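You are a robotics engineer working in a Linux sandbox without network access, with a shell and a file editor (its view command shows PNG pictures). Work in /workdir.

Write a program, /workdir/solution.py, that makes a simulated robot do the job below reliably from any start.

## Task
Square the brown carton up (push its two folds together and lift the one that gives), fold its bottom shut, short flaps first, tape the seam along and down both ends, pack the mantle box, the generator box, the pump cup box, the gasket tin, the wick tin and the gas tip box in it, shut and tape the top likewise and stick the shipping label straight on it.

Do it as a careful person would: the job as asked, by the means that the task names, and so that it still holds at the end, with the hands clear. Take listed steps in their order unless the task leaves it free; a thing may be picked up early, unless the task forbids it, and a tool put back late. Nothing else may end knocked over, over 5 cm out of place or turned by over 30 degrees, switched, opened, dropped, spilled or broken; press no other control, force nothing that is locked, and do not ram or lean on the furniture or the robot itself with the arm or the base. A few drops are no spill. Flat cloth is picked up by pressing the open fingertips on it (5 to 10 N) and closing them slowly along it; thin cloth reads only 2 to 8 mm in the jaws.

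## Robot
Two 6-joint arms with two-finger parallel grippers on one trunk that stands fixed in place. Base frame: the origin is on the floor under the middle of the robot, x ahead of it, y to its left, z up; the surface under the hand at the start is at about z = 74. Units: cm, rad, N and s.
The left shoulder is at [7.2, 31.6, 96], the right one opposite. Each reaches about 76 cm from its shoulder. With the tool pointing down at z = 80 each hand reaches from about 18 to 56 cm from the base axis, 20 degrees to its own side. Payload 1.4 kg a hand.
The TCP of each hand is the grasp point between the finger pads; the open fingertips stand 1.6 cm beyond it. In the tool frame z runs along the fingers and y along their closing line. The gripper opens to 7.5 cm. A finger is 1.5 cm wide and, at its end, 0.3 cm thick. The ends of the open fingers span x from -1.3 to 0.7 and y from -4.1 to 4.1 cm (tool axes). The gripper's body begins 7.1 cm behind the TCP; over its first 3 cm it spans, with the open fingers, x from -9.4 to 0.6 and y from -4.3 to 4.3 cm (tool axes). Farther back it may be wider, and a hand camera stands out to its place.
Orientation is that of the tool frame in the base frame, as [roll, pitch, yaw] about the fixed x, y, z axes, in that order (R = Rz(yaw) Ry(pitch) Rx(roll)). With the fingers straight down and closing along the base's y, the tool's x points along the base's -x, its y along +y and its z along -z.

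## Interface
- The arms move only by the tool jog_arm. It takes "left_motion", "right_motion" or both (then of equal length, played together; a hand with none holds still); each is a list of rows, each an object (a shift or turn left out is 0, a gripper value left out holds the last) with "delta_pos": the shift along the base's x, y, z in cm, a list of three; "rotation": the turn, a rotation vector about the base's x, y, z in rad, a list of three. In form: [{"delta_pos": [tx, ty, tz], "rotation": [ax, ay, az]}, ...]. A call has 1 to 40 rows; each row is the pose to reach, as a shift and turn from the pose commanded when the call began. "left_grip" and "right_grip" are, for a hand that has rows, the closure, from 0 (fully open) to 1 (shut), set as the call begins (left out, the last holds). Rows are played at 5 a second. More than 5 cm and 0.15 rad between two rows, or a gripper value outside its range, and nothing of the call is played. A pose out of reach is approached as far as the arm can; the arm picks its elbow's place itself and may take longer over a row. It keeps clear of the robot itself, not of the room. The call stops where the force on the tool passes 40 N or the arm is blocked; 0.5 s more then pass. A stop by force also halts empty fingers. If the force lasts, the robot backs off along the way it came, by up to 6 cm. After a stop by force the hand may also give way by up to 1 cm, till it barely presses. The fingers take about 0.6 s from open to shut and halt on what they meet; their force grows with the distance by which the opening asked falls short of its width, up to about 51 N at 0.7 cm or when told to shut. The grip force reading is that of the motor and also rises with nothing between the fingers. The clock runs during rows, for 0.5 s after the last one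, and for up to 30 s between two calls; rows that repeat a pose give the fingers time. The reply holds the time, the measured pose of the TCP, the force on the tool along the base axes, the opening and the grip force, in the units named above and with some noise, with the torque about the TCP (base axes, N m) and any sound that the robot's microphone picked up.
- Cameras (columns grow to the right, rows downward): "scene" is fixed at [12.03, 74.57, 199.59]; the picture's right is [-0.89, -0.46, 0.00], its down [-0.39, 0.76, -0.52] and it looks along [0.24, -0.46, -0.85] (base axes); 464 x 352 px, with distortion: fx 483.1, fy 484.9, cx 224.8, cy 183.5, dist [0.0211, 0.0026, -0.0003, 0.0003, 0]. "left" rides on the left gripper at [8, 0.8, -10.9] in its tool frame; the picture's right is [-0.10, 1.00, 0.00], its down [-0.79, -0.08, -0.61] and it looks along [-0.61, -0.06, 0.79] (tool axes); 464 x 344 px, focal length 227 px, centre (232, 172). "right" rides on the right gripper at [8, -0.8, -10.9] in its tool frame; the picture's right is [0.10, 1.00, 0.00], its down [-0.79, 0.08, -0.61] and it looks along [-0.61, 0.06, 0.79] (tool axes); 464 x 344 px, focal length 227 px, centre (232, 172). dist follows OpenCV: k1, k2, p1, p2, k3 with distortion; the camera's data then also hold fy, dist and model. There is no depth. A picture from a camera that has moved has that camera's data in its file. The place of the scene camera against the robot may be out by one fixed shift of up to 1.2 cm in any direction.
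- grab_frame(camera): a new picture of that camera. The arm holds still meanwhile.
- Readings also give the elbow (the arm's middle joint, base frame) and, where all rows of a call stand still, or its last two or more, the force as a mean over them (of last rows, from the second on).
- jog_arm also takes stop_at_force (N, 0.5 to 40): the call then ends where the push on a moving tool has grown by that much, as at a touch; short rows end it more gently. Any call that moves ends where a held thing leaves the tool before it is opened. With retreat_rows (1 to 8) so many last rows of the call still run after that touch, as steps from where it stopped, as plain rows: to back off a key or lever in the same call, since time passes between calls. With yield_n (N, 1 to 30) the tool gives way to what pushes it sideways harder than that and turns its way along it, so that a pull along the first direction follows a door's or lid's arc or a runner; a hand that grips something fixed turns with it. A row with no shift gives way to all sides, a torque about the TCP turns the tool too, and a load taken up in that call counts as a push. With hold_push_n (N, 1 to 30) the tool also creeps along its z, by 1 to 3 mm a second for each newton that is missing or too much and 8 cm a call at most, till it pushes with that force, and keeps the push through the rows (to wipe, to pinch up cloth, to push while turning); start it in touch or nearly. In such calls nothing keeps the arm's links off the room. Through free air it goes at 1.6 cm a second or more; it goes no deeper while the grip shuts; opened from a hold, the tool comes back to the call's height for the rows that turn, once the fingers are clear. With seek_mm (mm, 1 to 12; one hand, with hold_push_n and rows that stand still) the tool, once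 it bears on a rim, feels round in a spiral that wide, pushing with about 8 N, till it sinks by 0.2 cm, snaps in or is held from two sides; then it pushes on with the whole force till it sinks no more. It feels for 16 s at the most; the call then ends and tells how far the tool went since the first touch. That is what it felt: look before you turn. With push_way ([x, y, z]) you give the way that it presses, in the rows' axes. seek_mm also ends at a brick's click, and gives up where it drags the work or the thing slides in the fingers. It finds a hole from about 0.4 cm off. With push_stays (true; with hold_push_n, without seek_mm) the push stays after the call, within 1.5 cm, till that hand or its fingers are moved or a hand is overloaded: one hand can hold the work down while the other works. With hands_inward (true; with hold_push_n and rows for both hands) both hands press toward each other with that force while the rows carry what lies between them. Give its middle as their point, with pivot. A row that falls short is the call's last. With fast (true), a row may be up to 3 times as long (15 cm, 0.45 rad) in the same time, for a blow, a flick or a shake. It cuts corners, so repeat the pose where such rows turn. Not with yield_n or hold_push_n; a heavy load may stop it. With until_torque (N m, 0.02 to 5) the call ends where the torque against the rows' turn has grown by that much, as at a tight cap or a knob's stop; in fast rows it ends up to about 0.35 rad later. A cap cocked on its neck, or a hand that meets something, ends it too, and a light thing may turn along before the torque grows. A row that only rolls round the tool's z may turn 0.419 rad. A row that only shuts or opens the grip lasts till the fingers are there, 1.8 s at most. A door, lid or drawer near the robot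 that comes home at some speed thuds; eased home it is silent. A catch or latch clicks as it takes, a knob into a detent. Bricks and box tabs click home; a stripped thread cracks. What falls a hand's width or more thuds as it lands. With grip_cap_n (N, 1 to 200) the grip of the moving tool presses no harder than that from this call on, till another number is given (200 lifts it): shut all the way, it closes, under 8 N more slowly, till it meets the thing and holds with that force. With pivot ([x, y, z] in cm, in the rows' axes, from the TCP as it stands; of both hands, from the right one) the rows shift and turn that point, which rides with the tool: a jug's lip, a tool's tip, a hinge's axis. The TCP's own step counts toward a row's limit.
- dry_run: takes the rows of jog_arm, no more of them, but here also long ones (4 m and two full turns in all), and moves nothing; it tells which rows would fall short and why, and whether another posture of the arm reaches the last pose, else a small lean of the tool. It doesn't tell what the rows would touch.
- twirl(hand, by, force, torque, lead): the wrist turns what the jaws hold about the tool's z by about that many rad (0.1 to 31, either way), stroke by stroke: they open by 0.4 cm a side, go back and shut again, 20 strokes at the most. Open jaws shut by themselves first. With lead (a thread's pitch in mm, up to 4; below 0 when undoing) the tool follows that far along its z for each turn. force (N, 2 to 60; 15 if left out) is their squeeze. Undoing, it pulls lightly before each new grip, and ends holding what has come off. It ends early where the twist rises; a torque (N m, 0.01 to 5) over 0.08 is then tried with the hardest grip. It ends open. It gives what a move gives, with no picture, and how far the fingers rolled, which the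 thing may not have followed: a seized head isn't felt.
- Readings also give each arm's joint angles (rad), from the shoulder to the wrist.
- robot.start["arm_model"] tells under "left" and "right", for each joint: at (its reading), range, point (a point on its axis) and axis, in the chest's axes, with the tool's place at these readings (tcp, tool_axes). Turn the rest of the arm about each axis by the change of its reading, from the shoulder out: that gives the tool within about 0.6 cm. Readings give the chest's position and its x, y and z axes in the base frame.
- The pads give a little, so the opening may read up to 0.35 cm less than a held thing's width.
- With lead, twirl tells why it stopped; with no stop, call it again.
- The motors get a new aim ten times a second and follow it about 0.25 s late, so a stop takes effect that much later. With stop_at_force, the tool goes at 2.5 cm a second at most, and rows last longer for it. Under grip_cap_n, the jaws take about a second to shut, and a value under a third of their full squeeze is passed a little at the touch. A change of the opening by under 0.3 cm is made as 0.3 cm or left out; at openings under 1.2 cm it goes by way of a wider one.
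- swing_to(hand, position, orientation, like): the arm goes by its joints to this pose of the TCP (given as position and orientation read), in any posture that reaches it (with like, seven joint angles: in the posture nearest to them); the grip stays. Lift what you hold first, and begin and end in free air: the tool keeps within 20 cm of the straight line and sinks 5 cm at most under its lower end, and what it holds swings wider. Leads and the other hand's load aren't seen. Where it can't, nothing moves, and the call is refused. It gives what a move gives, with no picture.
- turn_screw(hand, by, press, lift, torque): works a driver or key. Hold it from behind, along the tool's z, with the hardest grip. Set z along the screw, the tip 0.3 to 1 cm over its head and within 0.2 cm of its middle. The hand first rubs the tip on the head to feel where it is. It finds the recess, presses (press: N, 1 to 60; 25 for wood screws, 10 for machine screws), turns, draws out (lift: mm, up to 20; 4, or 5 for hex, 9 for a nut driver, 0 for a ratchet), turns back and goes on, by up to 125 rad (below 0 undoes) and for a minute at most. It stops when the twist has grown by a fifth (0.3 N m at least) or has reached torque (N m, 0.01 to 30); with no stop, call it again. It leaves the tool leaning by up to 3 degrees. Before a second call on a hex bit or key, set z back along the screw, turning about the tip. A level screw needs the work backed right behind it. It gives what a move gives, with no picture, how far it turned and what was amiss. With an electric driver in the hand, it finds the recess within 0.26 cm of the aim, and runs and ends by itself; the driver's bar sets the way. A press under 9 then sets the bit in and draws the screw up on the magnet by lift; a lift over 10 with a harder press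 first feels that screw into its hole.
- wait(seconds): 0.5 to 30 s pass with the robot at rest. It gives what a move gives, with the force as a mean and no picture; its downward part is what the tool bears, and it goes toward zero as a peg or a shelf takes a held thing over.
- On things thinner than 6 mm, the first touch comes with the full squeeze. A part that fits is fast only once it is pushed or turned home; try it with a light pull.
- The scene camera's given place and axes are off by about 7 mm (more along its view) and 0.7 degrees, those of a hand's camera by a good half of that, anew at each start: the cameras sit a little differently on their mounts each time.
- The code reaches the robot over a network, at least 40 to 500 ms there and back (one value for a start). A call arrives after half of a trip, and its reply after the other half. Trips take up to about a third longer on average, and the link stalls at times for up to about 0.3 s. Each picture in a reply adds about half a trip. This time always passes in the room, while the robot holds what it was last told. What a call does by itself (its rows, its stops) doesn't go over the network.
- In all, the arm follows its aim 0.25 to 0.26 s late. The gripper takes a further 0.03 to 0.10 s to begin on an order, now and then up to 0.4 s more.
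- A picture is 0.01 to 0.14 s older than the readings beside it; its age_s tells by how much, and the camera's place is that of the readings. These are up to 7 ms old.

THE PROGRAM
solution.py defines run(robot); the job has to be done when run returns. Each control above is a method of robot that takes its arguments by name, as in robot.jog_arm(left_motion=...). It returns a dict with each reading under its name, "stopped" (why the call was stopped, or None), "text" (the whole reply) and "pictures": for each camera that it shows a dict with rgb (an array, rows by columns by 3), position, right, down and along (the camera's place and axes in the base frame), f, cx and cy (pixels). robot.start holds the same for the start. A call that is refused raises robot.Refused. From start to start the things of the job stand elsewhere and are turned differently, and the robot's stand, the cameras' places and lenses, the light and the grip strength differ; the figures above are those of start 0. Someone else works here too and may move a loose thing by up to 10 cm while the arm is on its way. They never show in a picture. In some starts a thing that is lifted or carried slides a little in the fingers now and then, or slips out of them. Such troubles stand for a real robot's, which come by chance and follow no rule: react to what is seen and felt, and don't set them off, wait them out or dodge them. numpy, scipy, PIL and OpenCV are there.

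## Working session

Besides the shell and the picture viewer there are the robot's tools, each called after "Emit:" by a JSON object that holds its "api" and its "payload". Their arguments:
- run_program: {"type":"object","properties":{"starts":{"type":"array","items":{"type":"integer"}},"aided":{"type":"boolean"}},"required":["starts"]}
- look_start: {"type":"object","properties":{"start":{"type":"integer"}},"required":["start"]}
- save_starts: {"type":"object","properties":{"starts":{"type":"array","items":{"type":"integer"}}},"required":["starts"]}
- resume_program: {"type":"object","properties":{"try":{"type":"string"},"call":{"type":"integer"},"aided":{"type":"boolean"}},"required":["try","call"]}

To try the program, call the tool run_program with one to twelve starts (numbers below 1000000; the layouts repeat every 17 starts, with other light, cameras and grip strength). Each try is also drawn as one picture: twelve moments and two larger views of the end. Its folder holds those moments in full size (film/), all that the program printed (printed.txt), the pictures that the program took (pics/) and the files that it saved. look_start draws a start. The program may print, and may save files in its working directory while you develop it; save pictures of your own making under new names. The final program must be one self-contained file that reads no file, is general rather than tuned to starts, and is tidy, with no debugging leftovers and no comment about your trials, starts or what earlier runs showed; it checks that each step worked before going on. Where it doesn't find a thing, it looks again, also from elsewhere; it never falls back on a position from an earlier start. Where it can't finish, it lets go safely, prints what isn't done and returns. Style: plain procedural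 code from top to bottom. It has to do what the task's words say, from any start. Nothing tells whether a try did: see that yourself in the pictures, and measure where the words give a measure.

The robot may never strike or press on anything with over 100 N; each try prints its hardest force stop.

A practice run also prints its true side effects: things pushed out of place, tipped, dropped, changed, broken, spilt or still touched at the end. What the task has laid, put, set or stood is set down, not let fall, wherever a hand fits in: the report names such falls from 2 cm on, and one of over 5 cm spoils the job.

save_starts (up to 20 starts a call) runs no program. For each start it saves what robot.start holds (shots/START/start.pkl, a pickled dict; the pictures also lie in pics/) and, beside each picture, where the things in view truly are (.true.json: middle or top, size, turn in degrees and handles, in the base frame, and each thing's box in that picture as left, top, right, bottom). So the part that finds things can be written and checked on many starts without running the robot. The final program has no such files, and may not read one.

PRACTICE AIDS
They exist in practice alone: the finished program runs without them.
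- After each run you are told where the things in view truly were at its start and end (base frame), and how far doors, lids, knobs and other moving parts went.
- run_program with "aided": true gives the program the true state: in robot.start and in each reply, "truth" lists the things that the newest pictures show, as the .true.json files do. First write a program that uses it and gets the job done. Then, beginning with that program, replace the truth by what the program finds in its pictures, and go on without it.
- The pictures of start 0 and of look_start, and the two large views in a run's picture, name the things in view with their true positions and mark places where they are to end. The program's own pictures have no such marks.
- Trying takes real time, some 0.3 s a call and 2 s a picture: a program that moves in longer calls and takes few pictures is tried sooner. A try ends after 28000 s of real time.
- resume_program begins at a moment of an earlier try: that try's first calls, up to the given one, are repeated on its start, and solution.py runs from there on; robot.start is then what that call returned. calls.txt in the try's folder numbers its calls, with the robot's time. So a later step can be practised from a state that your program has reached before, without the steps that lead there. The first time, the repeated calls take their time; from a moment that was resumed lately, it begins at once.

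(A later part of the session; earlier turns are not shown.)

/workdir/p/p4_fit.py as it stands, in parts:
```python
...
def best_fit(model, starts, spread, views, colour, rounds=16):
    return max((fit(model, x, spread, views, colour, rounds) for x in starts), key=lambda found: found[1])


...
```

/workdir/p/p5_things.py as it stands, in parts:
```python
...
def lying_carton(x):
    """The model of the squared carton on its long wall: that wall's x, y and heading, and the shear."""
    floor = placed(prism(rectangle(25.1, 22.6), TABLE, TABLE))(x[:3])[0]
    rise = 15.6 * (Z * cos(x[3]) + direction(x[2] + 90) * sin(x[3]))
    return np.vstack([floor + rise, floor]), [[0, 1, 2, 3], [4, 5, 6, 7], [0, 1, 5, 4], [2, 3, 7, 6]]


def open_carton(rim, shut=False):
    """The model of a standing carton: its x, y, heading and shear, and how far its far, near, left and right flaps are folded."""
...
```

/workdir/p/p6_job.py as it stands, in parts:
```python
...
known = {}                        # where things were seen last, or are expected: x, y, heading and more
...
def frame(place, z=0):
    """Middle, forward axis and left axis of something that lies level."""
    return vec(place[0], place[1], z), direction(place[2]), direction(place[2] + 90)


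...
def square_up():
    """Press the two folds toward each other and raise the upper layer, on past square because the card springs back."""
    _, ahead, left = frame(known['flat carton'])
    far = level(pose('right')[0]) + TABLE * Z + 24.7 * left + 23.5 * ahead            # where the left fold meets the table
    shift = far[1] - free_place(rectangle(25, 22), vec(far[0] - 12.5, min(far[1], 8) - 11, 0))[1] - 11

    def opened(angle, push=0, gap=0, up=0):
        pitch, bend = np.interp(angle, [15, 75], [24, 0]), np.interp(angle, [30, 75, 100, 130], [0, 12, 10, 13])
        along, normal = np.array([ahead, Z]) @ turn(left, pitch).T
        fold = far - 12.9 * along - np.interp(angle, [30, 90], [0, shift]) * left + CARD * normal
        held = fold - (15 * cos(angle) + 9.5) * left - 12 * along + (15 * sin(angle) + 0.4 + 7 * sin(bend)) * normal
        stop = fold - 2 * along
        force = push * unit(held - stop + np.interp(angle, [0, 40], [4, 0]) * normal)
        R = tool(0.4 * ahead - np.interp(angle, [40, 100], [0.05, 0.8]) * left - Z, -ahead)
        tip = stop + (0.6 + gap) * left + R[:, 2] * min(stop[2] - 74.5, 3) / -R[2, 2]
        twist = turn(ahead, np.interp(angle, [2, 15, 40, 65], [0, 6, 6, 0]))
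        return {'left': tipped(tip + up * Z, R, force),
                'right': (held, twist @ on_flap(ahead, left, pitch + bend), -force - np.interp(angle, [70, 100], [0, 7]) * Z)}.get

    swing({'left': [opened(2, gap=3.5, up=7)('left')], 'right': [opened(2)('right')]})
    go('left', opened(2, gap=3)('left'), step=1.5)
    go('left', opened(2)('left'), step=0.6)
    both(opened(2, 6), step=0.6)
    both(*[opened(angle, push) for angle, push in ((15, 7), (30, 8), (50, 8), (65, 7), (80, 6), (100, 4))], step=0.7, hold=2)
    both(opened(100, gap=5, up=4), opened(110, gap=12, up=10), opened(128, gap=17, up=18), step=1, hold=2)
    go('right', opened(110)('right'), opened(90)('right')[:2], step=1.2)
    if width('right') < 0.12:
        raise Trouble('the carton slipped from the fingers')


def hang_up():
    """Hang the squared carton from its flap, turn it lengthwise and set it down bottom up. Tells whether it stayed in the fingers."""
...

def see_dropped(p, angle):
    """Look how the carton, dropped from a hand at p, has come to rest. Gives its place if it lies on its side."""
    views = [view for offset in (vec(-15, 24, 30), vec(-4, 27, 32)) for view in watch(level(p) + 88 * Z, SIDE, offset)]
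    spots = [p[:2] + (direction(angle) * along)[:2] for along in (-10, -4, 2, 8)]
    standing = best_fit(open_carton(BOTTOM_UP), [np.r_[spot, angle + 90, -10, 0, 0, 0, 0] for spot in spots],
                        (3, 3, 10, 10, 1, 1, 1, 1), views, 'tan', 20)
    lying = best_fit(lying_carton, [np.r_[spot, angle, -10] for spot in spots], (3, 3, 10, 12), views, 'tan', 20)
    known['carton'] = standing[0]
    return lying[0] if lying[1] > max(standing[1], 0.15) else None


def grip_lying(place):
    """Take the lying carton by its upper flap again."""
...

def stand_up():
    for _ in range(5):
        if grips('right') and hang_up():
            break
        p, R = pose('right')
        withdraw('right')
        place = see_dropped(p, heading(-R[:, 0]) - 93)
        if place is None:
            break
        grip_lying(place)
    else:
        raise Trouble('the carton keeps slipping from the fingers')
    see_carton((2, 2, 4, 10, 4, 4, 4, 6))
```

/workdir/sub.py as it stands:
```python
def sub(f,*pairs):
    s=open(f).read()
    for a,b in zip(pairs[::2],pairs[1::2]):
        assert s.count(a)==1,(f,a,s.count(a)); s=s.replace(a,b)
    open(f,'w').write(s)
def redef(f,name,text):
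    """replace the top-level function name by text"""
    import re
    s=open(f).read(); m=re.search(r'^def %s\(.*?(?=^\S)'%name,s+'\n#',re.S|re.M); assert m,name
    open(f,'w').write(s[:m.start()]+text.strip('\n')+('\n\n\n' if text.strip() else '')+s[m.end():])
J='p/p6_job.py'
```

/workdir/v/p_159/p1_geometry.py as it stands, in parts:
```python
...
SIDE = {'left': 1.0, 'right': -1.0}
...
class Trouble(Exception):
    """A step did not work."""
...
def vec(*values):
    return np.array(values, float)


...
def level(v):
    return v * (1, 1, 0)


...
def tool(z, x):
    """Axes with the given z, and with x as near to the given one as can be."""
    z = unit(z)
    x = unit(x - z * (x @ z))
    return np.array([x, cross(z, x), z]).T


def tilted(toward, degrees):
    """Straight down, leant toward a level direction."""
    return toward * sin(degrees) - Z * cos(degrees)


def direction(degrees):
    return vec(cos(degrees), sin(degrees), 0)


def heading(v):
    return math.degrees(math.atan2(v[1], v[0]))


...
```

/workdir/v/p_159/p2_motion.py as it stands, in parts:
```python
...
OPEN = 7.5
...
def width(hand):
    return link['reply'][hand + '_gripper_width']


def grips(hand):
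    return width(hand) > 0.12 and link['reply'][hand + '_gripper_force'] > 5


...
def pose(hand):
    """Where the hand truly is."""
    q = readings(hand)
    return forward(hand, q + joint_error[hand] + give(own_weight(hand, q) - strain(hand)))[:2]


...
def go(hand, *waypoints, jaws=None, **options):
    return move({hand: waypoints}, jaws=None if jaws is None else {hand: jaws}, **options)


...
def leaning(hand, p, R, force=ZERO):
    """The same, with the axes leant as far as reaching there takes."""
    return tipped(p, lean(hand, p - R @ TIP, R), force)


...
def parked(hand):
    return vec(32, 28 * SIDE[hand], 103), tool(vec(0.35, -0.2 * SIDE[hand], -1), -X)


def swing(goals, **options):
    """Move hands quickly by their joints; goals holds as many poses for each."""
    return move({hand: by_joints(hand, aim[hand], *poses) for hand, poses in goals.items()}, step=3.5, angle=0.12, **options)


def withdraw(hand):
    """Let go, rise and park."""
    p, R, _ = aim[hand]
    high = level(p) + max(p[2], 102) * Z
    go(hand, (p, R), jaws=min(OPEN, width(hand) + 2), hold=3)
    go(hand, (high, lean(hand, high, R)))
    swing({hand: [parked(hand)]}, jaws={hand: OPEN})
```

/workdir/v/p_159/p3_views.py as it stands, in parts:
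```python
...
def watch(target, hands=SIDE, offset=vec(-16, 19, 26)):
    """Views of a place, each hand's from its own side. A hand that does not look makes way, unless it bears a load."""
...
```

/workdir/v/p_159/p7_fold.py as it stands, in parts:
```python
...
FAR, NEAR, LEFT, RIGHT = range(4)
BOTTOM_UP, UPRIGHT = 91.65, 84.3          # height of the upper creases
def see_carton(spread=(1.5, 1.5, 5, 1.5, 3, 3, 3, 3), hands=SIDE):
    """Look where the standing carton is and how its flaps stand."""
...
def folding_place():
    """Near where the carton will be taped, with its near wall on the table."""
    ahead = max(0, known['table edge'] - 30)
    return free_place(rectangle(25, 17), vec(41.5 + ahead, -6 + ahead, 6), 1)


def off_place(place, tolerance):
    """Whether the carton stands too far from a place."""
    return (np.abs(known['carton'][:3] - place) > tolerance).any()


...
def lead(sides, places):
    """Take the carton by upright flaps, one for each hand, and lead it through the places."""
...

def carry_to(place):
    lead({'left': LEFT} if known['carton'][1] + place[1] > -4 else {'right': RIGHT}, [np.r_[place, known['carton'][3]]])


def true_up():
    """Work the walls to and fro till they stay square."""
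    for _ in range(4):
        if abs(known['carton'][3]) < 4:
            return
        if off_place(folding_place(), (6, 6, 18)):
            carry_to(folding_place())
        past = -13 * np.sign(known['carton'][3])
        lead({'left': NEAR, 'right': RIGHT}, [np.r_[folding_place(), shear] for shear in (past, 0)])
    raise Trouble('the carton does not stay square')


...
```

Emit:
{"api": "run_program", "payload": {"starts": [1,15,4,10,12], "aided": true}}

```text
start 1: the program ran to its end; ended at 157 s after 69 calls; force stops 0; side effects: none; picture: runs/162_start1/film.png
truly, at the start (base frame, cm): brown carton middle [51.4, 10.1, 74.2], turned -88.0 degrees; mantle box middle [43.4, 39.2, 76.7], turned 67.0 degrees; brown carton inside top [46.9, 9.9, 81.8], turned -88.0 degrees; generator box middle [63.7, 32.1, 76.4], turned 68.0 degrees; pump cup box middle [47.1, 49.1, 76.6], turned 72.0 degrees; gasket tin middle [53.0, 35.1, 76.4], turned 67.0 degrees; wick tin middle [56.9, 45.4, 76.8], turned 72.0 degrees; gas tip box middle [67.6, 42.4, 76.5], turned 72.0 degrees; shipping label middle [54.4, -39.9, 82.7], turned -89.0 degrees; brown carton back bottom flap middle [43.0, -5.2, 75.1], turned to 0.0 degrees (shut 90.0, open 0.0); brown carton front bottom flap middle [42.5, 9.8, 74.2], turned to 0.0 degrees (shut 90.0, open 0.0); brown carton left bottom flap middle [42.8, 13.3, 74.8], turned to 0.0 degrees (shut 90.0, open 0.0); brown carton back wall middle [51.9, -4.9, 75.1], turned to 178.0 degrees (shut 90.0, open 0.0); brown carton left wall middle [51.3, 13.6, 74.8], turned to 2.0 degrees (shut 90.0, open 0.0); brown carton back top flap middle [60.7, -4.7, 75.1], turned to 0.0 degrees (shut 90.0, open 0.0); red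 tape gun middle [53.5, -24.4, 78.1], turned 1.0 degrees
truly, at the end (base frame, cm): brown carton middle [30.2, 1.4, 86.0], turned -106.0 degrees; mantle box middle [43.4, 39.2, 76.7], turned 67.0 degrees; brown carton inside top [37.4, -0.8, 90.9], turned -106.0 degrees; generator box middle [63.7, 32.1, 76.4], turned 68.0 degrees; pump cup box middle [47.1, 49.1, 76.6], turned 72.0 degrees; gasket tin middle [53.0, 35.1, 76.4], turned 67.0 degrees; wick tin middle [56.9, 45.4, 76.8], turned 72.0 degrees; gas tip box middle [67.6, 42.4, 76.5], turned 72.0 degrees; shipping label middle [54.4, -39.9, 82.7], turned -89.0 degrees; brown carton right bottom flap middle [33.8, -12.1, 94.7], turned to 1.3 degrees (shut 90.0, open 0.0); brown carton front bottom flap middle [29.8, 1.4, 94.9], turned to -0.0 degrees (shut 90.0, open 0.0); brown carton left bottom flap middle [40.1, 9.3, 95.1], turned to 0.0 degrees (shut 90.0, open 0.0); brown carton back bottom flap middle [44.3, -4.3, 95.7], turned to -3.5 degrees (shut 90.0, open 0.0); brown carton right wall middle [34.3, -12.2, 86.2], turned to 84.7 degrees (shut 90.0, open 0.0); brown carton left wall middle [40.5, 9.3, 86.6], turned to 84.7 degrees (shut 90.0, open 0.0); brown carton back wall middle [44.5, -4.2, 86.8], turned to 95.3 degrees (shut 90.0, open 0.0)
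truly, parts that move: brown carton back bottom flap turns from 90 (shut) to 0 (open) degrees: 0 at the start, -10.9 to 0 on the way, -3.5 at the end; brown carton front bottom flap turns from 90 (shut) to 0 (open) degrees: 0 at the start, 0 to 0 on the way, -0 at the end; brown carton left bottom flap turns from 90 (shut) to 0 (open) degrees: 0 at the start, 0 to 0 on the way, 0 at the end; brown carton back wall turns from 90 (shut) to 0 (open) degrees: 178 at the start, 45 to 178 on the way, 95.3 at the end; brown carton left wall turns from 90 (shut) to 0 (open) degrees: 2 at the start, 2 to 135 on the way, 84.7 at the end; brown carton back top flap turns from 90 (shut) to 0 (open) degrees: 0 at the start, -1.1 to 0 on the way, -1.1 at the end; brown carton left top flap turns from 90 (shut) to 0 (open) degrees: 0 at the start, -1.4 to 0 on the way, -1.2 at the end; brown carton front top flap turns from 90 (shut) to 0 (open) degrees: 0 at the start, 0 to 1.9 on the way, 1.3 at the end
FAILED true_up 69 Trouble('a pose is out of reach') move:331 < swing:390 < lead:1157 < w:5 < carry_to:1171

start 15: the program ran to its end; ended at 369 s after 164 calls; force stops 0; side effects: none; picture: runs/162_start15/film.png
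truly, at the start (base frame, cm): brown carton middle [47.0, 9.8, 74.2], turned -90.0 degrees; mantle box middle [51.4, 33.1, 76.7], turned 177.0 degrees; brown carton inside top [42.5, 9.8, 81.8], turned -90.0 degrees; generator box middle [51.1, 54.6, 76.4], turned 178.0 degrees; pump cup box middle [40.9, 33.2, 76.6], turned -178.0 degrees; gasket tin middle [52.0, 43.6, 76.4], turned 177.0 degrees; wick tin middle [41.0, 43.7, 76.8], turned -178.0 degrees; gas tip box middle [40.1, 54.7, 76.5], turned -178.0 degrees; shipping label middle [51.0, -41.5, 82.7], turned -90.0 degrees; brown carton back bottom flap middle [38.1, -5.2, 75.1], turned to 0.0 degrees (shut 90.0, open 0.0); brown carton front bottom flap middle [38.1, 9.8, 74.2], turned to 0.0 degrees (shut 90.0, open 0.0); brown carton left bottom flap middle [38.5, 13.3, 74.8], turned to 0.0 degrees (shut 90.0, open 0.0); brown carton back wall middle [47.0, -5.2, 75.1], turned to 178.0 degrees (shut 90.0, open 0.0); brown carton left wall middle [47.0, 13.3, 74.8], turned to 2.0 degrees (shut 90.0, open 0.0); brown carton back top flap middle [55.9, -5.2, 75.1], turned to 0.0 degrees (shut 90.0, open 0.0); copper reserve cap middle [42.5, 71.2, 76.1], turned -90.0 degrees
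truly, at the end (base frame, cm): brown carton middle [36.4, -2.2, 74.2], turned -89.0 degrees; mantle box middle [51.4, 33.1, 76.7], turned 177.0 degrees; brown carton inside top [31.9, -2.3, 81.8], turned -89.0 degrees; generator box middle [51.1, 54.6, 76.4], turned 178.0 degrees; pump cup box middle [40.9, 33.2, 76.6], turned -178.0 degrees; gasket tin middle [52.0, 43.6, 76.4], turned 177.0 degrees; wick tin middle [41.0, 43.7, 76.8], turned -178.0 degrees; gas tip box middle [40.1, 54.7, 76.5], turned -178.0 degrees; shipping label middle [51.0, -41.5, 82.7], turned -90.0 degrees; brown carton back bottom flap middle [27.6, -5.2, 89.7], turned to -6.2 degrees (shut 90.0, open 0.0); brown carton left bottom flap middle [27.7, 7.4, 81.8], turned to -0.0 degrees (shut 90.0, open 0.0); brown carton back wall middle [36.5, -5.0, 89.3], turned to 100.7 degrees (shut 90.0, open 0.0); brown carton right bottom flap middle [28.2, -14.9, 81.7], turned to 0.8 degrees (shut 90.0, open 0.0); brown carton left wall middle [36.2, 7.6, 81.8], turned to 79.3 degrees (shut 90.0, open 0.0); brown carton front bottom flap middle [27.5, -2.4, 74.2], turned to 0.1 degrees (shut 90.0, open 0.0); brown carton back top flap middle [45.3, -4.8, 89.3], turned to -0.6 degrees (shut 90.0, open 0.0)
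truly, parts that move: brown carton back bottom flap turns from 90 (shut) to 0 (open) degrees: 0 at the start, -12.1 to 0 on the way, -6.2 at the end; brown carton front bottom flap turns from 90 (shut) to 0 (open) degrees: 0 at the start, 0 to 0.1 on the way, 0.1 at the end; brown carton left bottom flap turns from 90 (shut) to 0 (open) degrees: 0 at the start, 0 to 0 on the way, -0 at the end; brown carton back wall turns from 90 (shut) to 0 (open) degrees: 178 at the start, 45 to 178 on the way, 100.7 at the end; brown carton left wall turns from 90 (shut) to 0 (open) degrees: 2 at the start, 2 to 135 on the way, 79.3 at the end; brown carton back top flap turns from 90 (shut) to 0 (open) degrees: 0 at the start, -1.2 to 0 on the way, -0.6 at the end; brown carton right bottom flap turns from 90 (shut) to 0 (open) degrees: -0 at the start, -0 to 0.8 on the way, 0.8 at the end; brown carton left top flap turns from 90 (shut) to 0 (open) degrees: 0 at the start, -1.5 to 0 on the way, -1.2 at the end
FAILED stand_up 164 Trouble('the carton keeps slipping from the fingers') stand_up:1080

start 4: the program ran to its end; ended at 226 s after 94 calls; force stops 0; side effects: none; picture: runs/162_start4/film.png
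truly, at the start (base frame, cm): brown carton middle [41.5, 10.4, 74.2], turned -104.0 degrees; mantle box middle [46.7, 37.8, 76.7], turned -163.0 degrees; brown carton inside top [37.1, 11.5, 81.8], turned -104.0 degrees; generator box middle [39.1, 57.9, 76.4], turned -162.0 degrees; pump cup box middle [36.8, 34.3, 76.6], turned -158.0 degrees; gasket tin middle [43.7, 47.9, 76.4], turned -163.0 degrees; wick tin middle [33.3, 44.2, 76.8], turned -158.0 degrees; gas tip box middle [28.7, 54.3, 76.5], turned -158.0 degrees; shipping label middle [42.8, -41.4, 82.7], turned -90.0 degrees; brown carton back bottom flap middle [29.3, -2.0, 75.1], turned to 0.0 degrees (shut 90.0, open 0.0); brown carton front bottom flap middle [32.8, 12.5, 74.2], turned to 0.0 degrees (shut 90.0, open 0.0); brown carton back wall middle [37.9, -4.1, 75.1], turned to 178.0 degrees (shut 90.0, open 0.0); brown carton left bottom flap middle [34.0, 15.9, 74.8], turned to 0.0 degrees (shut 90.0, open 0.0); brown carton left wall middle [42.3, 13.8, 74.8], turned to 2.0 degrees (shut 90.0, open 0.0); brown carton back top flap middle [46.5, -6.2, 75.1], turned to 0.0 degrees (shut 90.0, open 0.0); copper reserve cap middle [32.5, 71.2, 76.1], turned -90.0 degrees
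truly, at the end (base frame, cm): brown carton middle [40.3, 1.9, 86.6], turned -174.0 degrees; mantle box middle [46.7, 37.8, 76.7], turned -163.0 degrees; brown carton inside top [41.1, -5.7, 91.1], turned -174.0 degrees; generator box middle [39.1, 57.9, 76.4], turned -162.0 degrees; pump cup box middle [36.8, 34.3, 76.6], turned -158.0 degrees; gasket tin middle [43.7, 47.9, 76.4], turned -163.0 degrees; wick tin middle [33.3, 44.2, 76.8], turned -158.0 degrees; gas tip box middle [28.7, 54.3, 76.5], turned -158.0 degrees; shipping label middle [42.8, -41.4, 82.7], turned -90.0 degrees; brown carton front bottom flap middle [40.3, 1.8, 95.5], turned to 1.2 degrees (shut 90.0, open 0.0); brown carton right bottom flap middle [29.8, -6.9, 95.1], turned to -1.1 degrees (shut 90.0, open 0.0); brown carton back bottom flap middle [41.8, -13.7, 95.5], turned to -4.9 degrees (shut 90.0, open 0.0); brown carton left bottom flap middle [52.1, -4.6, 95.1], turned to 0.0 degrees (shut 90.0, open 0.0); brown carton right wall middle [29.9, -6.9, 86.6], turned to 89.2 degrees (shut 90.0, open 0.0); brown carton back wall middle [41.8, -13.4, 86.6], turned to 90.8 degrees (shut 90.0, open 0.0); brown carton left wall middle [52.1, -4.6, 86.6], turned to 89.2 degrees (shut 90.0, open 0.0)
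truly, parts that move: brown carton back bottom flap turns from 90 (shut) to 0 (open) degrees: 0 at the start, -21.3 to 0 on the way, -4.9 at the end; brown carton front bottom flap turns from 90 (shut) to 0 (open) degrees: 0 at the start, 0 to 1.2 on the way, 1.2 at the end; brown carton back wall turns from 90 (shut) to 0 (open) degrees: 178 at the start, 45 to 178 on the way, 90.8 at the end; brown carton left bottom flap turns from 90 (shut) to 0 (open) degrees: 0 at the start, 0 to 0 on the way, 0 at the end; brown carton left wall turns from 90 (shut) to 0 (open) degrees: 2 at the start, 2 to 135 on the way, 89.2 at the end; brown carton back top flap turns from 90 (shut) to 0 (open) degrees: 0 at the start, -1.2 to 0 on the way, -0.6 at the end; brown carton right bottom flap turns from 90 (shut) to 0 (open) degrees: -0 at the start, -1.1 to 0.4 on the way, -1.1 at the end; brown carton right wall turns from 90 (shut) to 0 (open) degrees: 2 at the start, 2 to 89.7 on the way, 89.2 at the end
DONE 94 224.7

start 10: the program ran to its end; ended at 197 s after 78 calls; force stops 0; side effects: none; picture: runs/162_start10/film.png
truly, at the start (base frame, cm): brown carton middle [45.4, -5.9, 74.2], turned -86.0 degrees; mantle box middle [56.6, 14.4, 76.7], turned -172.0 degrees; brown carton inside top [40.9, -6.2, 81.8], turned -86.0 degrees; generator box middle [52.2, 35.5, 76.4], turned -171.0 degrees; pump cup box middle [46.3, 12.5, 76.6], turned -167.0 degrees; gasket tin middle [55.2, 24.8, 76.4], turned -172.0 degrees; wick tin middle [44.4, 22.8, 76.8], turned -167.0 degrees; gas tip box middle [41.4, 33.5, 76.5], turned -167.0 degrees; shipping label middle [52.7, -56.0, 82.7], turned -89.0 degrees; brown carton front bottom flap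 middle [36.5, -6.5, 74.2], turned to 0.0 degrees (shut 90.0, open 0.0); brown carton back bottom flap middle [37.5, -21.5, 75.1], turned to 0.0 degrees (shut 90.0, open 0.0); brown carton left bottom flap middle [36.7, -3.0, 74.8], turned to 0.0 degrees (shut 90.0, open 0.0); brown carton back wall middle [46.4, -20.9, 75.1], turned to 178.0 degrees (shut 90.0, open 0.0); brown carton left wall middle [45.2, -2.4, 74.8], turned to 2.0 degrees (shut 90.0, open 0.0); copper reserve cap middle [42.5, 56.2, 76.1], turned -90.0 degrees; winged air valve middle [42.5, 63.3, 76.2], turned -90.0 degrees
truly, at the end (base frame, cm): brown carton middle [46.1, -1.0, 87.4], turned -82.0 degrees; mantle box middle [56.6, 14.4, 76.7], turned -172.0 degrees; brown carton inside top [53.7, -0.1, 91.8], turned -82.0 degrees; generator box middle [52.2, 35.5, 76.4], turned -171.0 degrees; pump cup box middle [45.7, 14.0, 76.6], turned 177.0 degrees; gasket tin middle [55.2, 24.8, 76.4], turned -172.0 degrees; wick tin middle [44.4, 22.8, 76.8], turned -167.0 degrees; gas tip box middle [41.4, 33.5, 76.5], turned -167.0 degrees; shipping label middle [52.7, -56.0, 82.7], turned -89.0 degrees; brown carton left bottom flap middle [52.3, 9.9, 96.5], turned to 0.0 degrees (shut 90.0, open 0.0); brown carton front bottom flap middle [46.2, -1.5, 96.3], turned to 0.5 degrees (shut 90.0, open 0.0); brown carton right bottom flap middle [55.5, -12.2, 95.1], turned to -0.2 degrees (shut 90.0, open 0.0); brown carton left wall middle [52.2, 10.4, 88.0], turned to 83.7 degrees (shut 90.0, open 0.0); brown carton back bottom flap middle [61.6, -0.9, 96.1], turned to -1.2 degrees (shut 90.0, open 0.0); brown carton right wall middle [55.4, -11.7, 86.7], turned to 83.7 degrees (shut 90.0, open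 0.0); brown carton left top flap middle [52.1, 10.9, 79.5], turned to -0.7 degrees (shut 90.0, open 0.0)
truly, parts that move: brown carton front bottom flap turns from 90 (shut) to 0 (open) degrees: 0 at the start, 0 to 0.5 on the way, 0.5 at the end; brown carton back bottom flap turns from 90 (shut) to 0 (open) degrees: 0 at the start, -6.1 to 0.9 on the way, -1.2 at the end; brown carton left bottom flap turns from 90 (shut) to 0 (open) degrees: 0 at the start, 0 to 0 on the way, 0 at the end; brown carton back wall turns from 90 (shut) to 0 (open) degrees: 178 at the start, 45 to 178 on the way, 96.3 at the end; brown carton left wall turns from 90 (shut) to 0 (open) degrees: 2 at the start, 2 to 135 on the way, 83.7 at the end; brown carton back top flap turns from 90 (shut) to 0 (open) degrees: 0 at the start, -0.8 to 0 on the way, -0.8 at the end; brown carton front top flap turns from 90 (shut) to 0 (open) degrees: 0 at the start, 0 to 1.1 on the way, 1.1 at the end; brown carton left top flap turns from 90 (shut) to 0 (open) degrees: 0 at the start, -1.3 to 0 on the way, -0.7 at the end
FAILED true_up 78 Trouble('a pose is out of reach') move:331 < swing:390 < lead:1157 < w:5 < carry_to:1171

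start 12: the program ran to its end; ended at 361 s after 155 calls; force stops 0; side effects: none; picture: runs/162_start12/film.png
truly, at the start (base frame, cm): brown carton middle [48.1, 15.7, 74.2], turned -61.0 degrees; mantle box middle [52.2, 62.1, 76.7], turned -33.0 degrees; brown carton inside top [44.3, 13.5, 81.8], turned -61.0 degrees; generator box middle [41.5, 43.4, 76.4], turned -33.0 degrees; pump cup box middle [61.2, 56.7, 76.6], turned -29.0 degrees; gasket tin middle [46.3, 53.3, 76.4], turned -33.0 degrees; wick tin middle [55.8, 47.7, 76.8], turned -29.0 degrees; gas tip box middle [51.0, 37.7, 76.5], turned -28.0 degrees; shipping label middle [50.8, -36.5, 82.7], turned -86.0 degrees; brown carton left bottom flap middle [39.0, 14.6, 74.8], turned to 0.0 degrees (shut 90.0, open 0.0); brown carton front bottom flap middle [40.4, 11.3, 74.2], turned to 0.0 degrees (shut 90.0, open 0.0); brown carton back bottom flap middle [47.7, -1.8, 75.1], turned to 0.0 degrees (shut 90.0, open 0.0); brown carton left wall middle [46.4, 18.7, 74.8], turned to 2.0 degrees (shut 90.0, open 0.0); brown carton back wall middle [55.5, 2.6, 75.1], turned to 178.0 degrees (shut 90.0, open 0.0); brown carton left top flap middle [53.8, 22.9, 74.8], turned to 0.0 degrees (shut 90.0, open 0.0); red tape gun middle [49.1, -21.1, 78.1], turned 4.0 degrees
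truly, at the end (base frame, cm): brown carton middle [36.3, 0.9, 74.2], turned -87.0 degrees; mantle box middle [52.2, 62.1, 76.7], turned -33.0 degrees; brown carton inside top [31.8, 0.7, 81.8], turned -87.0 degrees; generator box middle [41.5, 43.4, 76.4], turned -33.0 degrees; pump cup box middle [61.2, 56.7, 76.6], turned -29.0 degrees; gasket tin middle [46.3, 53.3, 76.4], turned -33.0 degrees; wick tin middle [55.8, 47.7, 76.8], turned -29.0 degrees; gas tip box middle [51.0, 37.7, 76.5], turned -28.0 degrees; shipping label middle [50.8, -36.5, 82.7], turned -86.0 degrees; brown carton back bottom flap middle [27.6, -3.6, 89.2], turned to -3.8 degrees (shut 90.0, open 0.0); brown carton back wall middle [36.5, -3.1, 89.0], turned to 105.7 degrees (shut 90.0, open 0.0); brown carton right bottom flap middle [28.5, -12.6, 81.5], turned to 1.3 degrees (shut 90.0, open 0.0); brown carton left bottom flap middle [27.3, 9.6, 81.6], turned to -0.0 degrees (shut 90.0, open 0.0); brown carton front bottom flap middle [27.4, 0.5, 74.2], turned to 0.2 degrees (shut 90.0, open 0.0); brown carton left wall middle [35.8, 10.1, 81.6], turned to 74.3 degrees (shut 90.0, open 0.0); brown carton back top flap middle [45.4, -2.6, 89.0], turned to -0.6 degrees (shut 90.0, open 0.0)
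truly, parts that move: brown carton left bottom flap turns from 90 (shut) to 0 (open) degrees: 0 at the start, 0 to 0 on the way, -0 at the end; brown carton front bottom flap turns from 90 (shut) to 0 (open) degrees: 0 at the start, 0 to 0.2 on the way, 0.2 at the end; brown carton back bottom flap turns from 90 (shut) to 0 (open) degrees: 0 at the start, -11.9 to 0 on the way, -3.8 at the end; brown carton left wall turns from 90 (shut) to 0 (open) degrees: 2 at the start, 2 to 135 on the way, 74.3 at the end; brown carton back wall turns from 90 (shut) to 0 (open) degrees: 178 at the start, 45 to 178 on the way, 105.7 at the end; brown carton left top flap turns from 90 (shut) to 0 (open) degrees: 0 at the start, -1.6 to 0 on the way, -1.2 at the end; brown carton front top flap turns from 90 (shut) to 0 (open) degrees: 0 at the start, 0 to 2.1 on the way, 1.3 at the end; brown carton back top flap turns from 90 (shut) to 0 (open) degrees: 0 at the start, -1.2 to 0 on the way, -0.6 at the end
FAILED stand_up 155 Trouble('the carton keeps slipping from the fingers') stand_up:1080
```

```bash
cd /workdir && for s in 1 15 4 10 12; do echo == $s; sed -n '/-- stand_up/,$p' runs/162_start$s/log.txt | cut -c1-190; done
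```

```text
== 1
54 -- stand_up
56 dropped at row 22 of 42 [39.5 -3.8 104.7]
63 ! realign
66 dropped standing [37.3 -1.4 73.0 -5.7] [0.23 0.11] true ([30.2, 1.4, 86.0], -106.0, 87) [84.7, 95.3]
69 carton [36.9 -1.5] [74 -5 -0 2 -1 -5] 0.25 true [37.3 -1.4] [74 -5 0 1 -0 -4] z86.0
69 -- true_up
69 > lead {'left': 2}
69 FAILED Trouble('a pose is out of reach')
== 15
62 -- stand_up
64 dropped at row 14 of 40 [47.0 -3.3 106.0]
71 ! realign
72 ! realign
75 dropped lying [36.4 -5.1 0.8 -0.6] [0.05 0.42] true ([36.4, -2.2, 74.2], -89.0, 0) [79.3, 100.7]
76 !  right hand out of reach, approached as far as the arm can: row 18 (row 18: the arm would meet the robot's body; short by 1.3 cm and 0.052 rad)
77 ! realign
78 ! realign
79 !  right hand out of reach, approached as far as the arm can: row 13 (row 13: the arm would meet the robot's body; short by 0.8 cm and 0.0 rad)
80 !  right hand out of reach, approached as far as the arm can: row 1 (row 1: the arm would meet the robot's body; short by 0.8 cm and 0.017 rad)
81 !  right hand out of reach, approached as far as the arm can: row 1 (row 1: the arm would meet the robot's body; short by 0.7 cm and 0.0 rad)
82 ! realign
84 !  right hand out of reach, approached as far as the arm can: row 18 (row 18: the arm would meet the robot's body; short by 0.4 cm and 0.0 rad)
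85 !  right hand out of reach, approached as far as the arm can: row 1 (row 1: the arm would meet the robot's body; short by 0.8 cm and 0.0 rad)
86 !  right hand out of reach, approached as far as the arm can: row 1 (row 1: the arm would meet the robot's body; short by 0.8 cm and 0.0 rad)
87 ! realign
87 regrip False 5.98
96 dropped lying [36.8 -3.3 0.2 -6.5] [0.10 0.35] true ([36.4, -2.2, 74.2], -89.0, 0) [79.3, 100.7]
97 !  right hand out of reach, approached as far as the arm can: row 18 (row 18: the arm would meet the robot's body; short by 0.7 cm and 0.035 rad)
98 ! realign
99 ! realign
100 !  right hand out of reach, approached as far as the arm can: row 1 (row 1: the arm would meet the robot's body; short by 0.5 cm and 0.0 rad)
101 !  right hand out of reach, approached as far as the arm can: row 1 (row 1: the arm would meet the robot's body; short by 0.7 cm and 0.0 rad)
102 !  right hand out of reach, approached as far as the arm can: row 12 (row 12: the arm would meet the robot's body; short by 0.4 cm and 0.0 rad)
103 !  right hand out of reach, approached as far as the arm can: row 1 (row 1: the arm would meet the robot's body; short by 0.6 cm and 0.0 rad)
104 ! realign
106 ! stopped in row 3 (right hand): the arm was blocked (arm near the robot's body); the commanded pose is now the  
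106 regrip False 5.97
115 dropped lying [36.8 -3.9 -0.1 -4.5] [0.11 0.34] true ([36.4, -2.2, 74.2], -89.0, 0) [79.3, 100.7]
116 !  right hand out of reach, approached as far as the arm can: row 18 (row 18: the arm would meet the robot's body; short by 1.0 cm and 0.052 rad)
117 ! realign
118 ! realign
119 !  right hand out of reach, approached as far as the arm can: row 1 (row 1: the arm would meet the robot's body; short by 0.4 cm and 0.0 rad)
120 !  right hand out of reach, approached as far as the arm can: row 12 (row 12: the arm would meet the robot's body; short by 0.4 cm and 0.0 rad)
121 !  right hand out of reach, approached as far as the arm can: row 1 (row 1: the arm would meet the robot's body; short by 1.0 cm and 0.017 rad)
122 !  right hand out of reach, approached as far as the arm can: row 1 (row 1: the arm would meet the robot's body; short by 0.8 cm and 0.0 rad)
123 ! realign
125 ! stopped in row 3 (right hand): the arm was blocked (arm near the robot's body); the commanded pose is now the  
125 regrip False 5.97
134 dropped lying [37.0 -3.5 0.6 -6.0] [0.10 0.32] true ([36.4, -2.2, 74.2], -89.0, 0) [79.3, 100.7]
135 !  right hand out of reach, approached as far as the arm can: row 18 (row 18: the arm would meet the robot's body; short by 0.8 cm and 0.052 rad)
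136 ! realign
137 ! realign
138 !  right hand out of reach, approached as far as the arm can: row 14 (row 14: the arm would meet the robot's body; short by 0.9 cm and 0.0 rad)
139 !  right hand out of reach, approached as far as the arm can: row 1 (row 1: the arm would meet the robot's body; short by 1.0 cm and 0.017 rad)
140 !  right hand out of reach, approached as far as the arm can: row 1 (row 1: the arm would meet the robot's body; short by 0.6 cm and 0.0 rad)
141 ! realign
143 ! stopped in row 3 (right hand): the arm was blocked (arm near the robot's body); the commanded pose is now the  
143 regrip False 6.0
152 dropped lying [36.8 -2.8 -0.5 -9.1] [0.10 0.34] true ([36.4, -2.2, 74.2], -89.0, 0) [79.3, 100.7]
153 !  right hand out of reach, approached as far as the arm can: row 13 (row 13: the arm would meet the robot's body; short by 0.8 cm and 0.052 rad)
154 ! realign
155 ! realign
156 !  right hand out of reach, approached as far as the arm can: row 1 (row 1: the arm would meet the robot's body; short by 0.7 cm and 0.0 rad)
157 !  right hand out of reach, approached as far as the arm can: row 13 (row 13: the arm would meet the robot's body; short by 0.7 cm and 0.0 rad)
158 !  right hand out of reach, approached as far as the arm can: row 1 (row 1: the arm would meet the robot's body; short by 0.7 cm and 0.017 rad)
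159 ! realign
161 !  right hand out of reach, approached as far as the arm can: row 20 (row 20: the arm would meet the robot's body; short by 1.0 cm and 0.0 rad)
162 !  right hand out of reach, approached as far as the arm can: row 1 (row 1: the arm would meet the robot's body; short by 0.7 cm and 0.0 rad)
163 !  right hand out of reach, approached as far as the arm can: row 1 (row 1: the arm would meet the robot's body; short by 0.6 cm and 0.0 rad)
164 ! realign
164 regrip False 6.01
164 FAILED Trouble('the carton keeps slipping from the fingers')
== 4
62 -- stand_up
64 dropped at row 13 of 41 [47.0 -2.2 105.5]
71 ! realign
74 dropped lying [40.2 -4.0 11.7 -17.0] [0.02 0.47] true None [71.2, 108.8]
77 regrip True 0.28
85 carton [43.1 -6.6] [7 -17 1 -0 -1 -8] 0.24 true [42.9 -6.5] [6 -17 0 0 1 -7] z86.6
85 -- true_up
85 > lead {'left': 1, 'right': 3}
94 carton [41.3 -5.6] [6 -0 -1 3 -0 -6] 0.27 true [41.0 -5.7] [6 -1 0 -1 1 -5] z86.6
94 DONE
== 10
62 -- stand_up
64 dropped at row 16 of 45 [44.0 -3.0 105.2]
71 ! realign
72 ! realign
75 dropped standing [54.0 -1.2 98.2 -5.7] [0.21 0.08] true ([46.1, -1.0, 87.4], -82.0, 90) [83.7]
78 carton [53.9 -0.9] [99 -6 -0 -2 0 -3] 0.20 true [38.4 -1.2] [-82 -6 0 -0 0 -1] z87.4
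78 -- true_up
78 > lead {'left': 2}
78 FAILED Trouble('a pose is out of reach')
== 12
64 -- stand_up
66 dropped at row 14 of 42 [47.0 0.2 105.9]
76 ! realign
76 dropped lying [36.3 -0.7 2.4 -9.9] [0.04 0.48] true ([36.3, 0.9, 74.2], -87.0, 0) [74.3, 105.7]
78 !  right hand out of reach, approached as far as the arm can: row 13 (row 13: the arm would meet the robot's body; short by 0.8 cm and 0.0 rad)
79 !  right hand out of reach, approached as far as the arm can: row 1 (row 1: the arm would meet the robot's body; short by 0.9 cm and 0.0 rad)
80 !  right hand out of reach, approached as far as the arm can: row 1 (row 1: the arm would meet the robot's body; short by 0.7 cm and 0.0 rad)
81 ! realign
83 !  right hand out of reach, approached as far as the arm can: row 5 (row 5: the arm would meet the robot's body; short by 0.7 cm and 0.0 rad)
84 !  right hand out of reach, approached as far as the arm can: row 17 (row 17: the arm would meet the robot's body; short by 0.5 cm and 0.0 rad) | the right forearm leant on something, up 
85 !  right hand out of reach, approached as far as the arm can: row 1 (row 1: the arm would meet the robot's body; short by 0.7 cm and 0.0 rad) | the right forearm leant on something, up to
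86 ! realign
86 regrip False 6.05
88 !  the right forearm leant on something, up to 8 N
93 ! realign
96 dropped lying [36.6 0.9 1.9 -15.4] [0.08 0.39] true ([36.3, 0.9, 74.2], -87.0, 0) [74.3, 105.7]
98 !  right hand out of reach, approached as far as the arm can: row 12 (row 12: the arm would meet the robot's body; short by 0.6 cm and 0.0 rad)
99 !  right hand out of reach, approached as far as the arm can: row 1 (row 1: the arm would meet the robot's body; short by 0.8 cm and 0.0 rad)
100 !  right hand out of reach, approached as far as the arm can: row 1 (row 1: the arm would meet the robot's body; short by 0.7 cm and 0.0 rad)
101 ! realign
103 !  right hand out of reach, approached as far as the arm can: row 4 (row 4: the arm would meet the robot's body; short by 0.5 cm and 0.0 rad)
104 !  the right forearm leant on something, up to 9 N
105 ! realign
105 regrip True 6.0
114 dropped lying [36.7 1.6 1.9 -17.4] [0.07 0.41] true ([36.3, 0.9, 74.2], -87.0, 0) [74.3, 105.7]
116 !  right hand out of reach, approached as far as the arm can: row 12 (row 12: the arm would meet the robot's body; short by 0.6 cm and 0.0 rad)
117 !  right hand out of reach, approached as far as the arm can: row 1 (row 1: the arm would meet the robot's body; short by 0.8 cm and 0.0 rad)
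118 !  right hand out of reach, approached as far as the arm can: row 1 (row 1: the arm would meet the robot's body; short by 0.8 cm and 0.0 rad)
119 ! realign
121 !  right hand out of reach, approached as far as the arm can: row 4 (row 4: the arm would meet the robot's body; short by 0.6 cm and 0.0 rad)
122 !  the right forearm leant on something, up to 10 N
123 ! realign
123 regrip True 5.98
132 dropped lying [36.8 1.6 2.1 -17.8] [0.07 0.42] true ([36.3, 0.9, 74.2], -87.0, 0) [74.3, 105.7]
134 !  right hand out of reach, approached as far as the arm can: row 12 (row 12: the arm would meet the robot's body; short by 0.9 cm and 0.0 rad)
135 !  right hand out of reach, approached as far as the arm can: row 1 (row 1: the arm would meet the robot's body; short by 0.8 cm and 0.0 rad)
136 !  right hand out of reach, approached as far as the arm can: row 1 (row 1: the arm would meet the robot's body; short by 0.8 cm and 0.0 rad)
137 ! realign
139 ! stopped in row 3 (right hand): the arm was blocked (arm near the robot's body); the commanded pose is now the  
139 regrip False 5.98
148 dropped lying [36.6 0.7 2.0 -15.0] [0.08 0.40] true ([36.3, 0.9, 74.2], -87.0, 0) [74.3, 105.7]
150 !  right hand out of reach, approached as far as the arm can: row 13 (row 13: the arm would meet the robot's body; short by 1.0 cm and 0.0 rad)
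151 !  right hand out of reach, approached as far as the arm can: row 1 (row 1: the arm would meet the robot's body; short by 0.8 cm and 0.0 rad)
152 !  right hand out of reach, approached as far as the arm can: row 2 (row 2: the arm would meet the robot's body; short by 1.0 cm and 0.0 rad)
153 ! realign
155 ! stopped in row 3 (right hand): the arm was blocked (arm near the robot's body); the commanded pose is now the  
155 regrip False 5.98
155 FAILED Trouble('the carton keeps slipping from the fingers')
```

```bash
cd /workdir && cat > e_3.py <<'EOF'
from sub import sub, redef
redef('p/p6_job.py','see_dropped','''def see_dropped(guess):
    """Look how the dropped carton has come to rest. Gives its place if it lies on its side."""
    middle, ahead, _ = frame(guess, 88)
    views = watch(middle, SIDE, vec(-15, 24, 30)) + watch(middle, SIDE, vec(-4, 27, 32))
    spots = [(middle + along * ahead)[:2] for along in (-10, -4, 2, 8)]
    standing = best_fit(open_carton(BOTTOM_UP), [np.r_[spot, guess[2] + 90, -10, 0, 0, 0, 0] for spot in spots],
                        (3, 3, 10, 10, 1, 1, 1, 1), views, 'tan', 20)
    lying = best_fit(lying_carton, [np.r_[spot, guess[2], -10] for spot in spots], (3, 3, 10, 12), views, 'tan', 20)
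    known['carton'] = standing[0]
    return lying[0] if lying[1] > max(standing[1], 0.2) else None


def push_lying(place):
    """Push the lying carton away by the edge of its upper flap, so that a hand can get behind it. Gives its new place."""
    def fingers(where, back=0, up=0):
        near_end, ahead = lying_carton(where)[0][[1, 2, 5, 6]], direction(where[2])
        return leaning('right', level(near_end.mean(0)) + (near_end[0, 2] - 2 + up) * Z - back * ahead, tool(tilted(ahead, 15), -ahead))

    goal = vec(min(48, known['sheet'] - 16), place[1], 0, place[3])
    swing({'right': [fingers(place, 3, 9)], 'left': [parked('left')]}, jaws={'right': OPEN})
    go('right', fingers(place, 3), fingers(place, 1), fingers(goal, 1), fingers(goal, 4), fingers(goal, 4, 9), step=0.8)
    return goal
''')
redef('p/p6_job.py','stand_up','''def stand_up():
    for _ in range(7):
        if grips('right'):
            if hang_up():
                break
            p, R = pose('right')
            place = vec(p[0], p[1], heading(-R[:, 0]) - 93)
            withdraw('right')
        place = see_dropped(place)
        if place is None:
            break
        if place[0] < 43 or abs(place[2]) > 25:
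            place = push_lying(place)
        else:
            grip_lying(place)
    else:
        raise Trouble('the carton keeps slipping from the fingers')
    see_carton((2, 2, 4, 10, 4, 4, 4, 6))
''')
sub('p/p6_job.py',"    if width('right') < 0.12:\n        raise Trouble('the carton slipped","    if not grips('right'):\n        raise Trouble('the carton slipped")
redef('p/p7_fold.py','carry_to','''def carry_to(place):
    _, y, angle, shear = known['carton'][:4]
    lead({'right': LEFT} if angle > 50 else {'left': LEFT} if y + place[1] > -4 else {'right': RIGHT}, [np.r_[place, shear]])
''')
sub('p/p7_fold.py','''        if abs(known['carton'][3]) < 4:
            return
        if off_place(folding_place(), (6, 6, 18)):
            carry_to(folding_place())
''','''        if off_place(folding_place(), (6, 6, 18)):
            carry_to(folding_place())
        if abs(known['carton'][3]) < 4:
            return
''')
EOF
python3 e_3.py; grep -n 'def vec' -A3 p/p1_geometry.py; python3 build.py true_up
```

```text
32:def vec(*values):
33-    return np.array(values, float)
34-
35-
```

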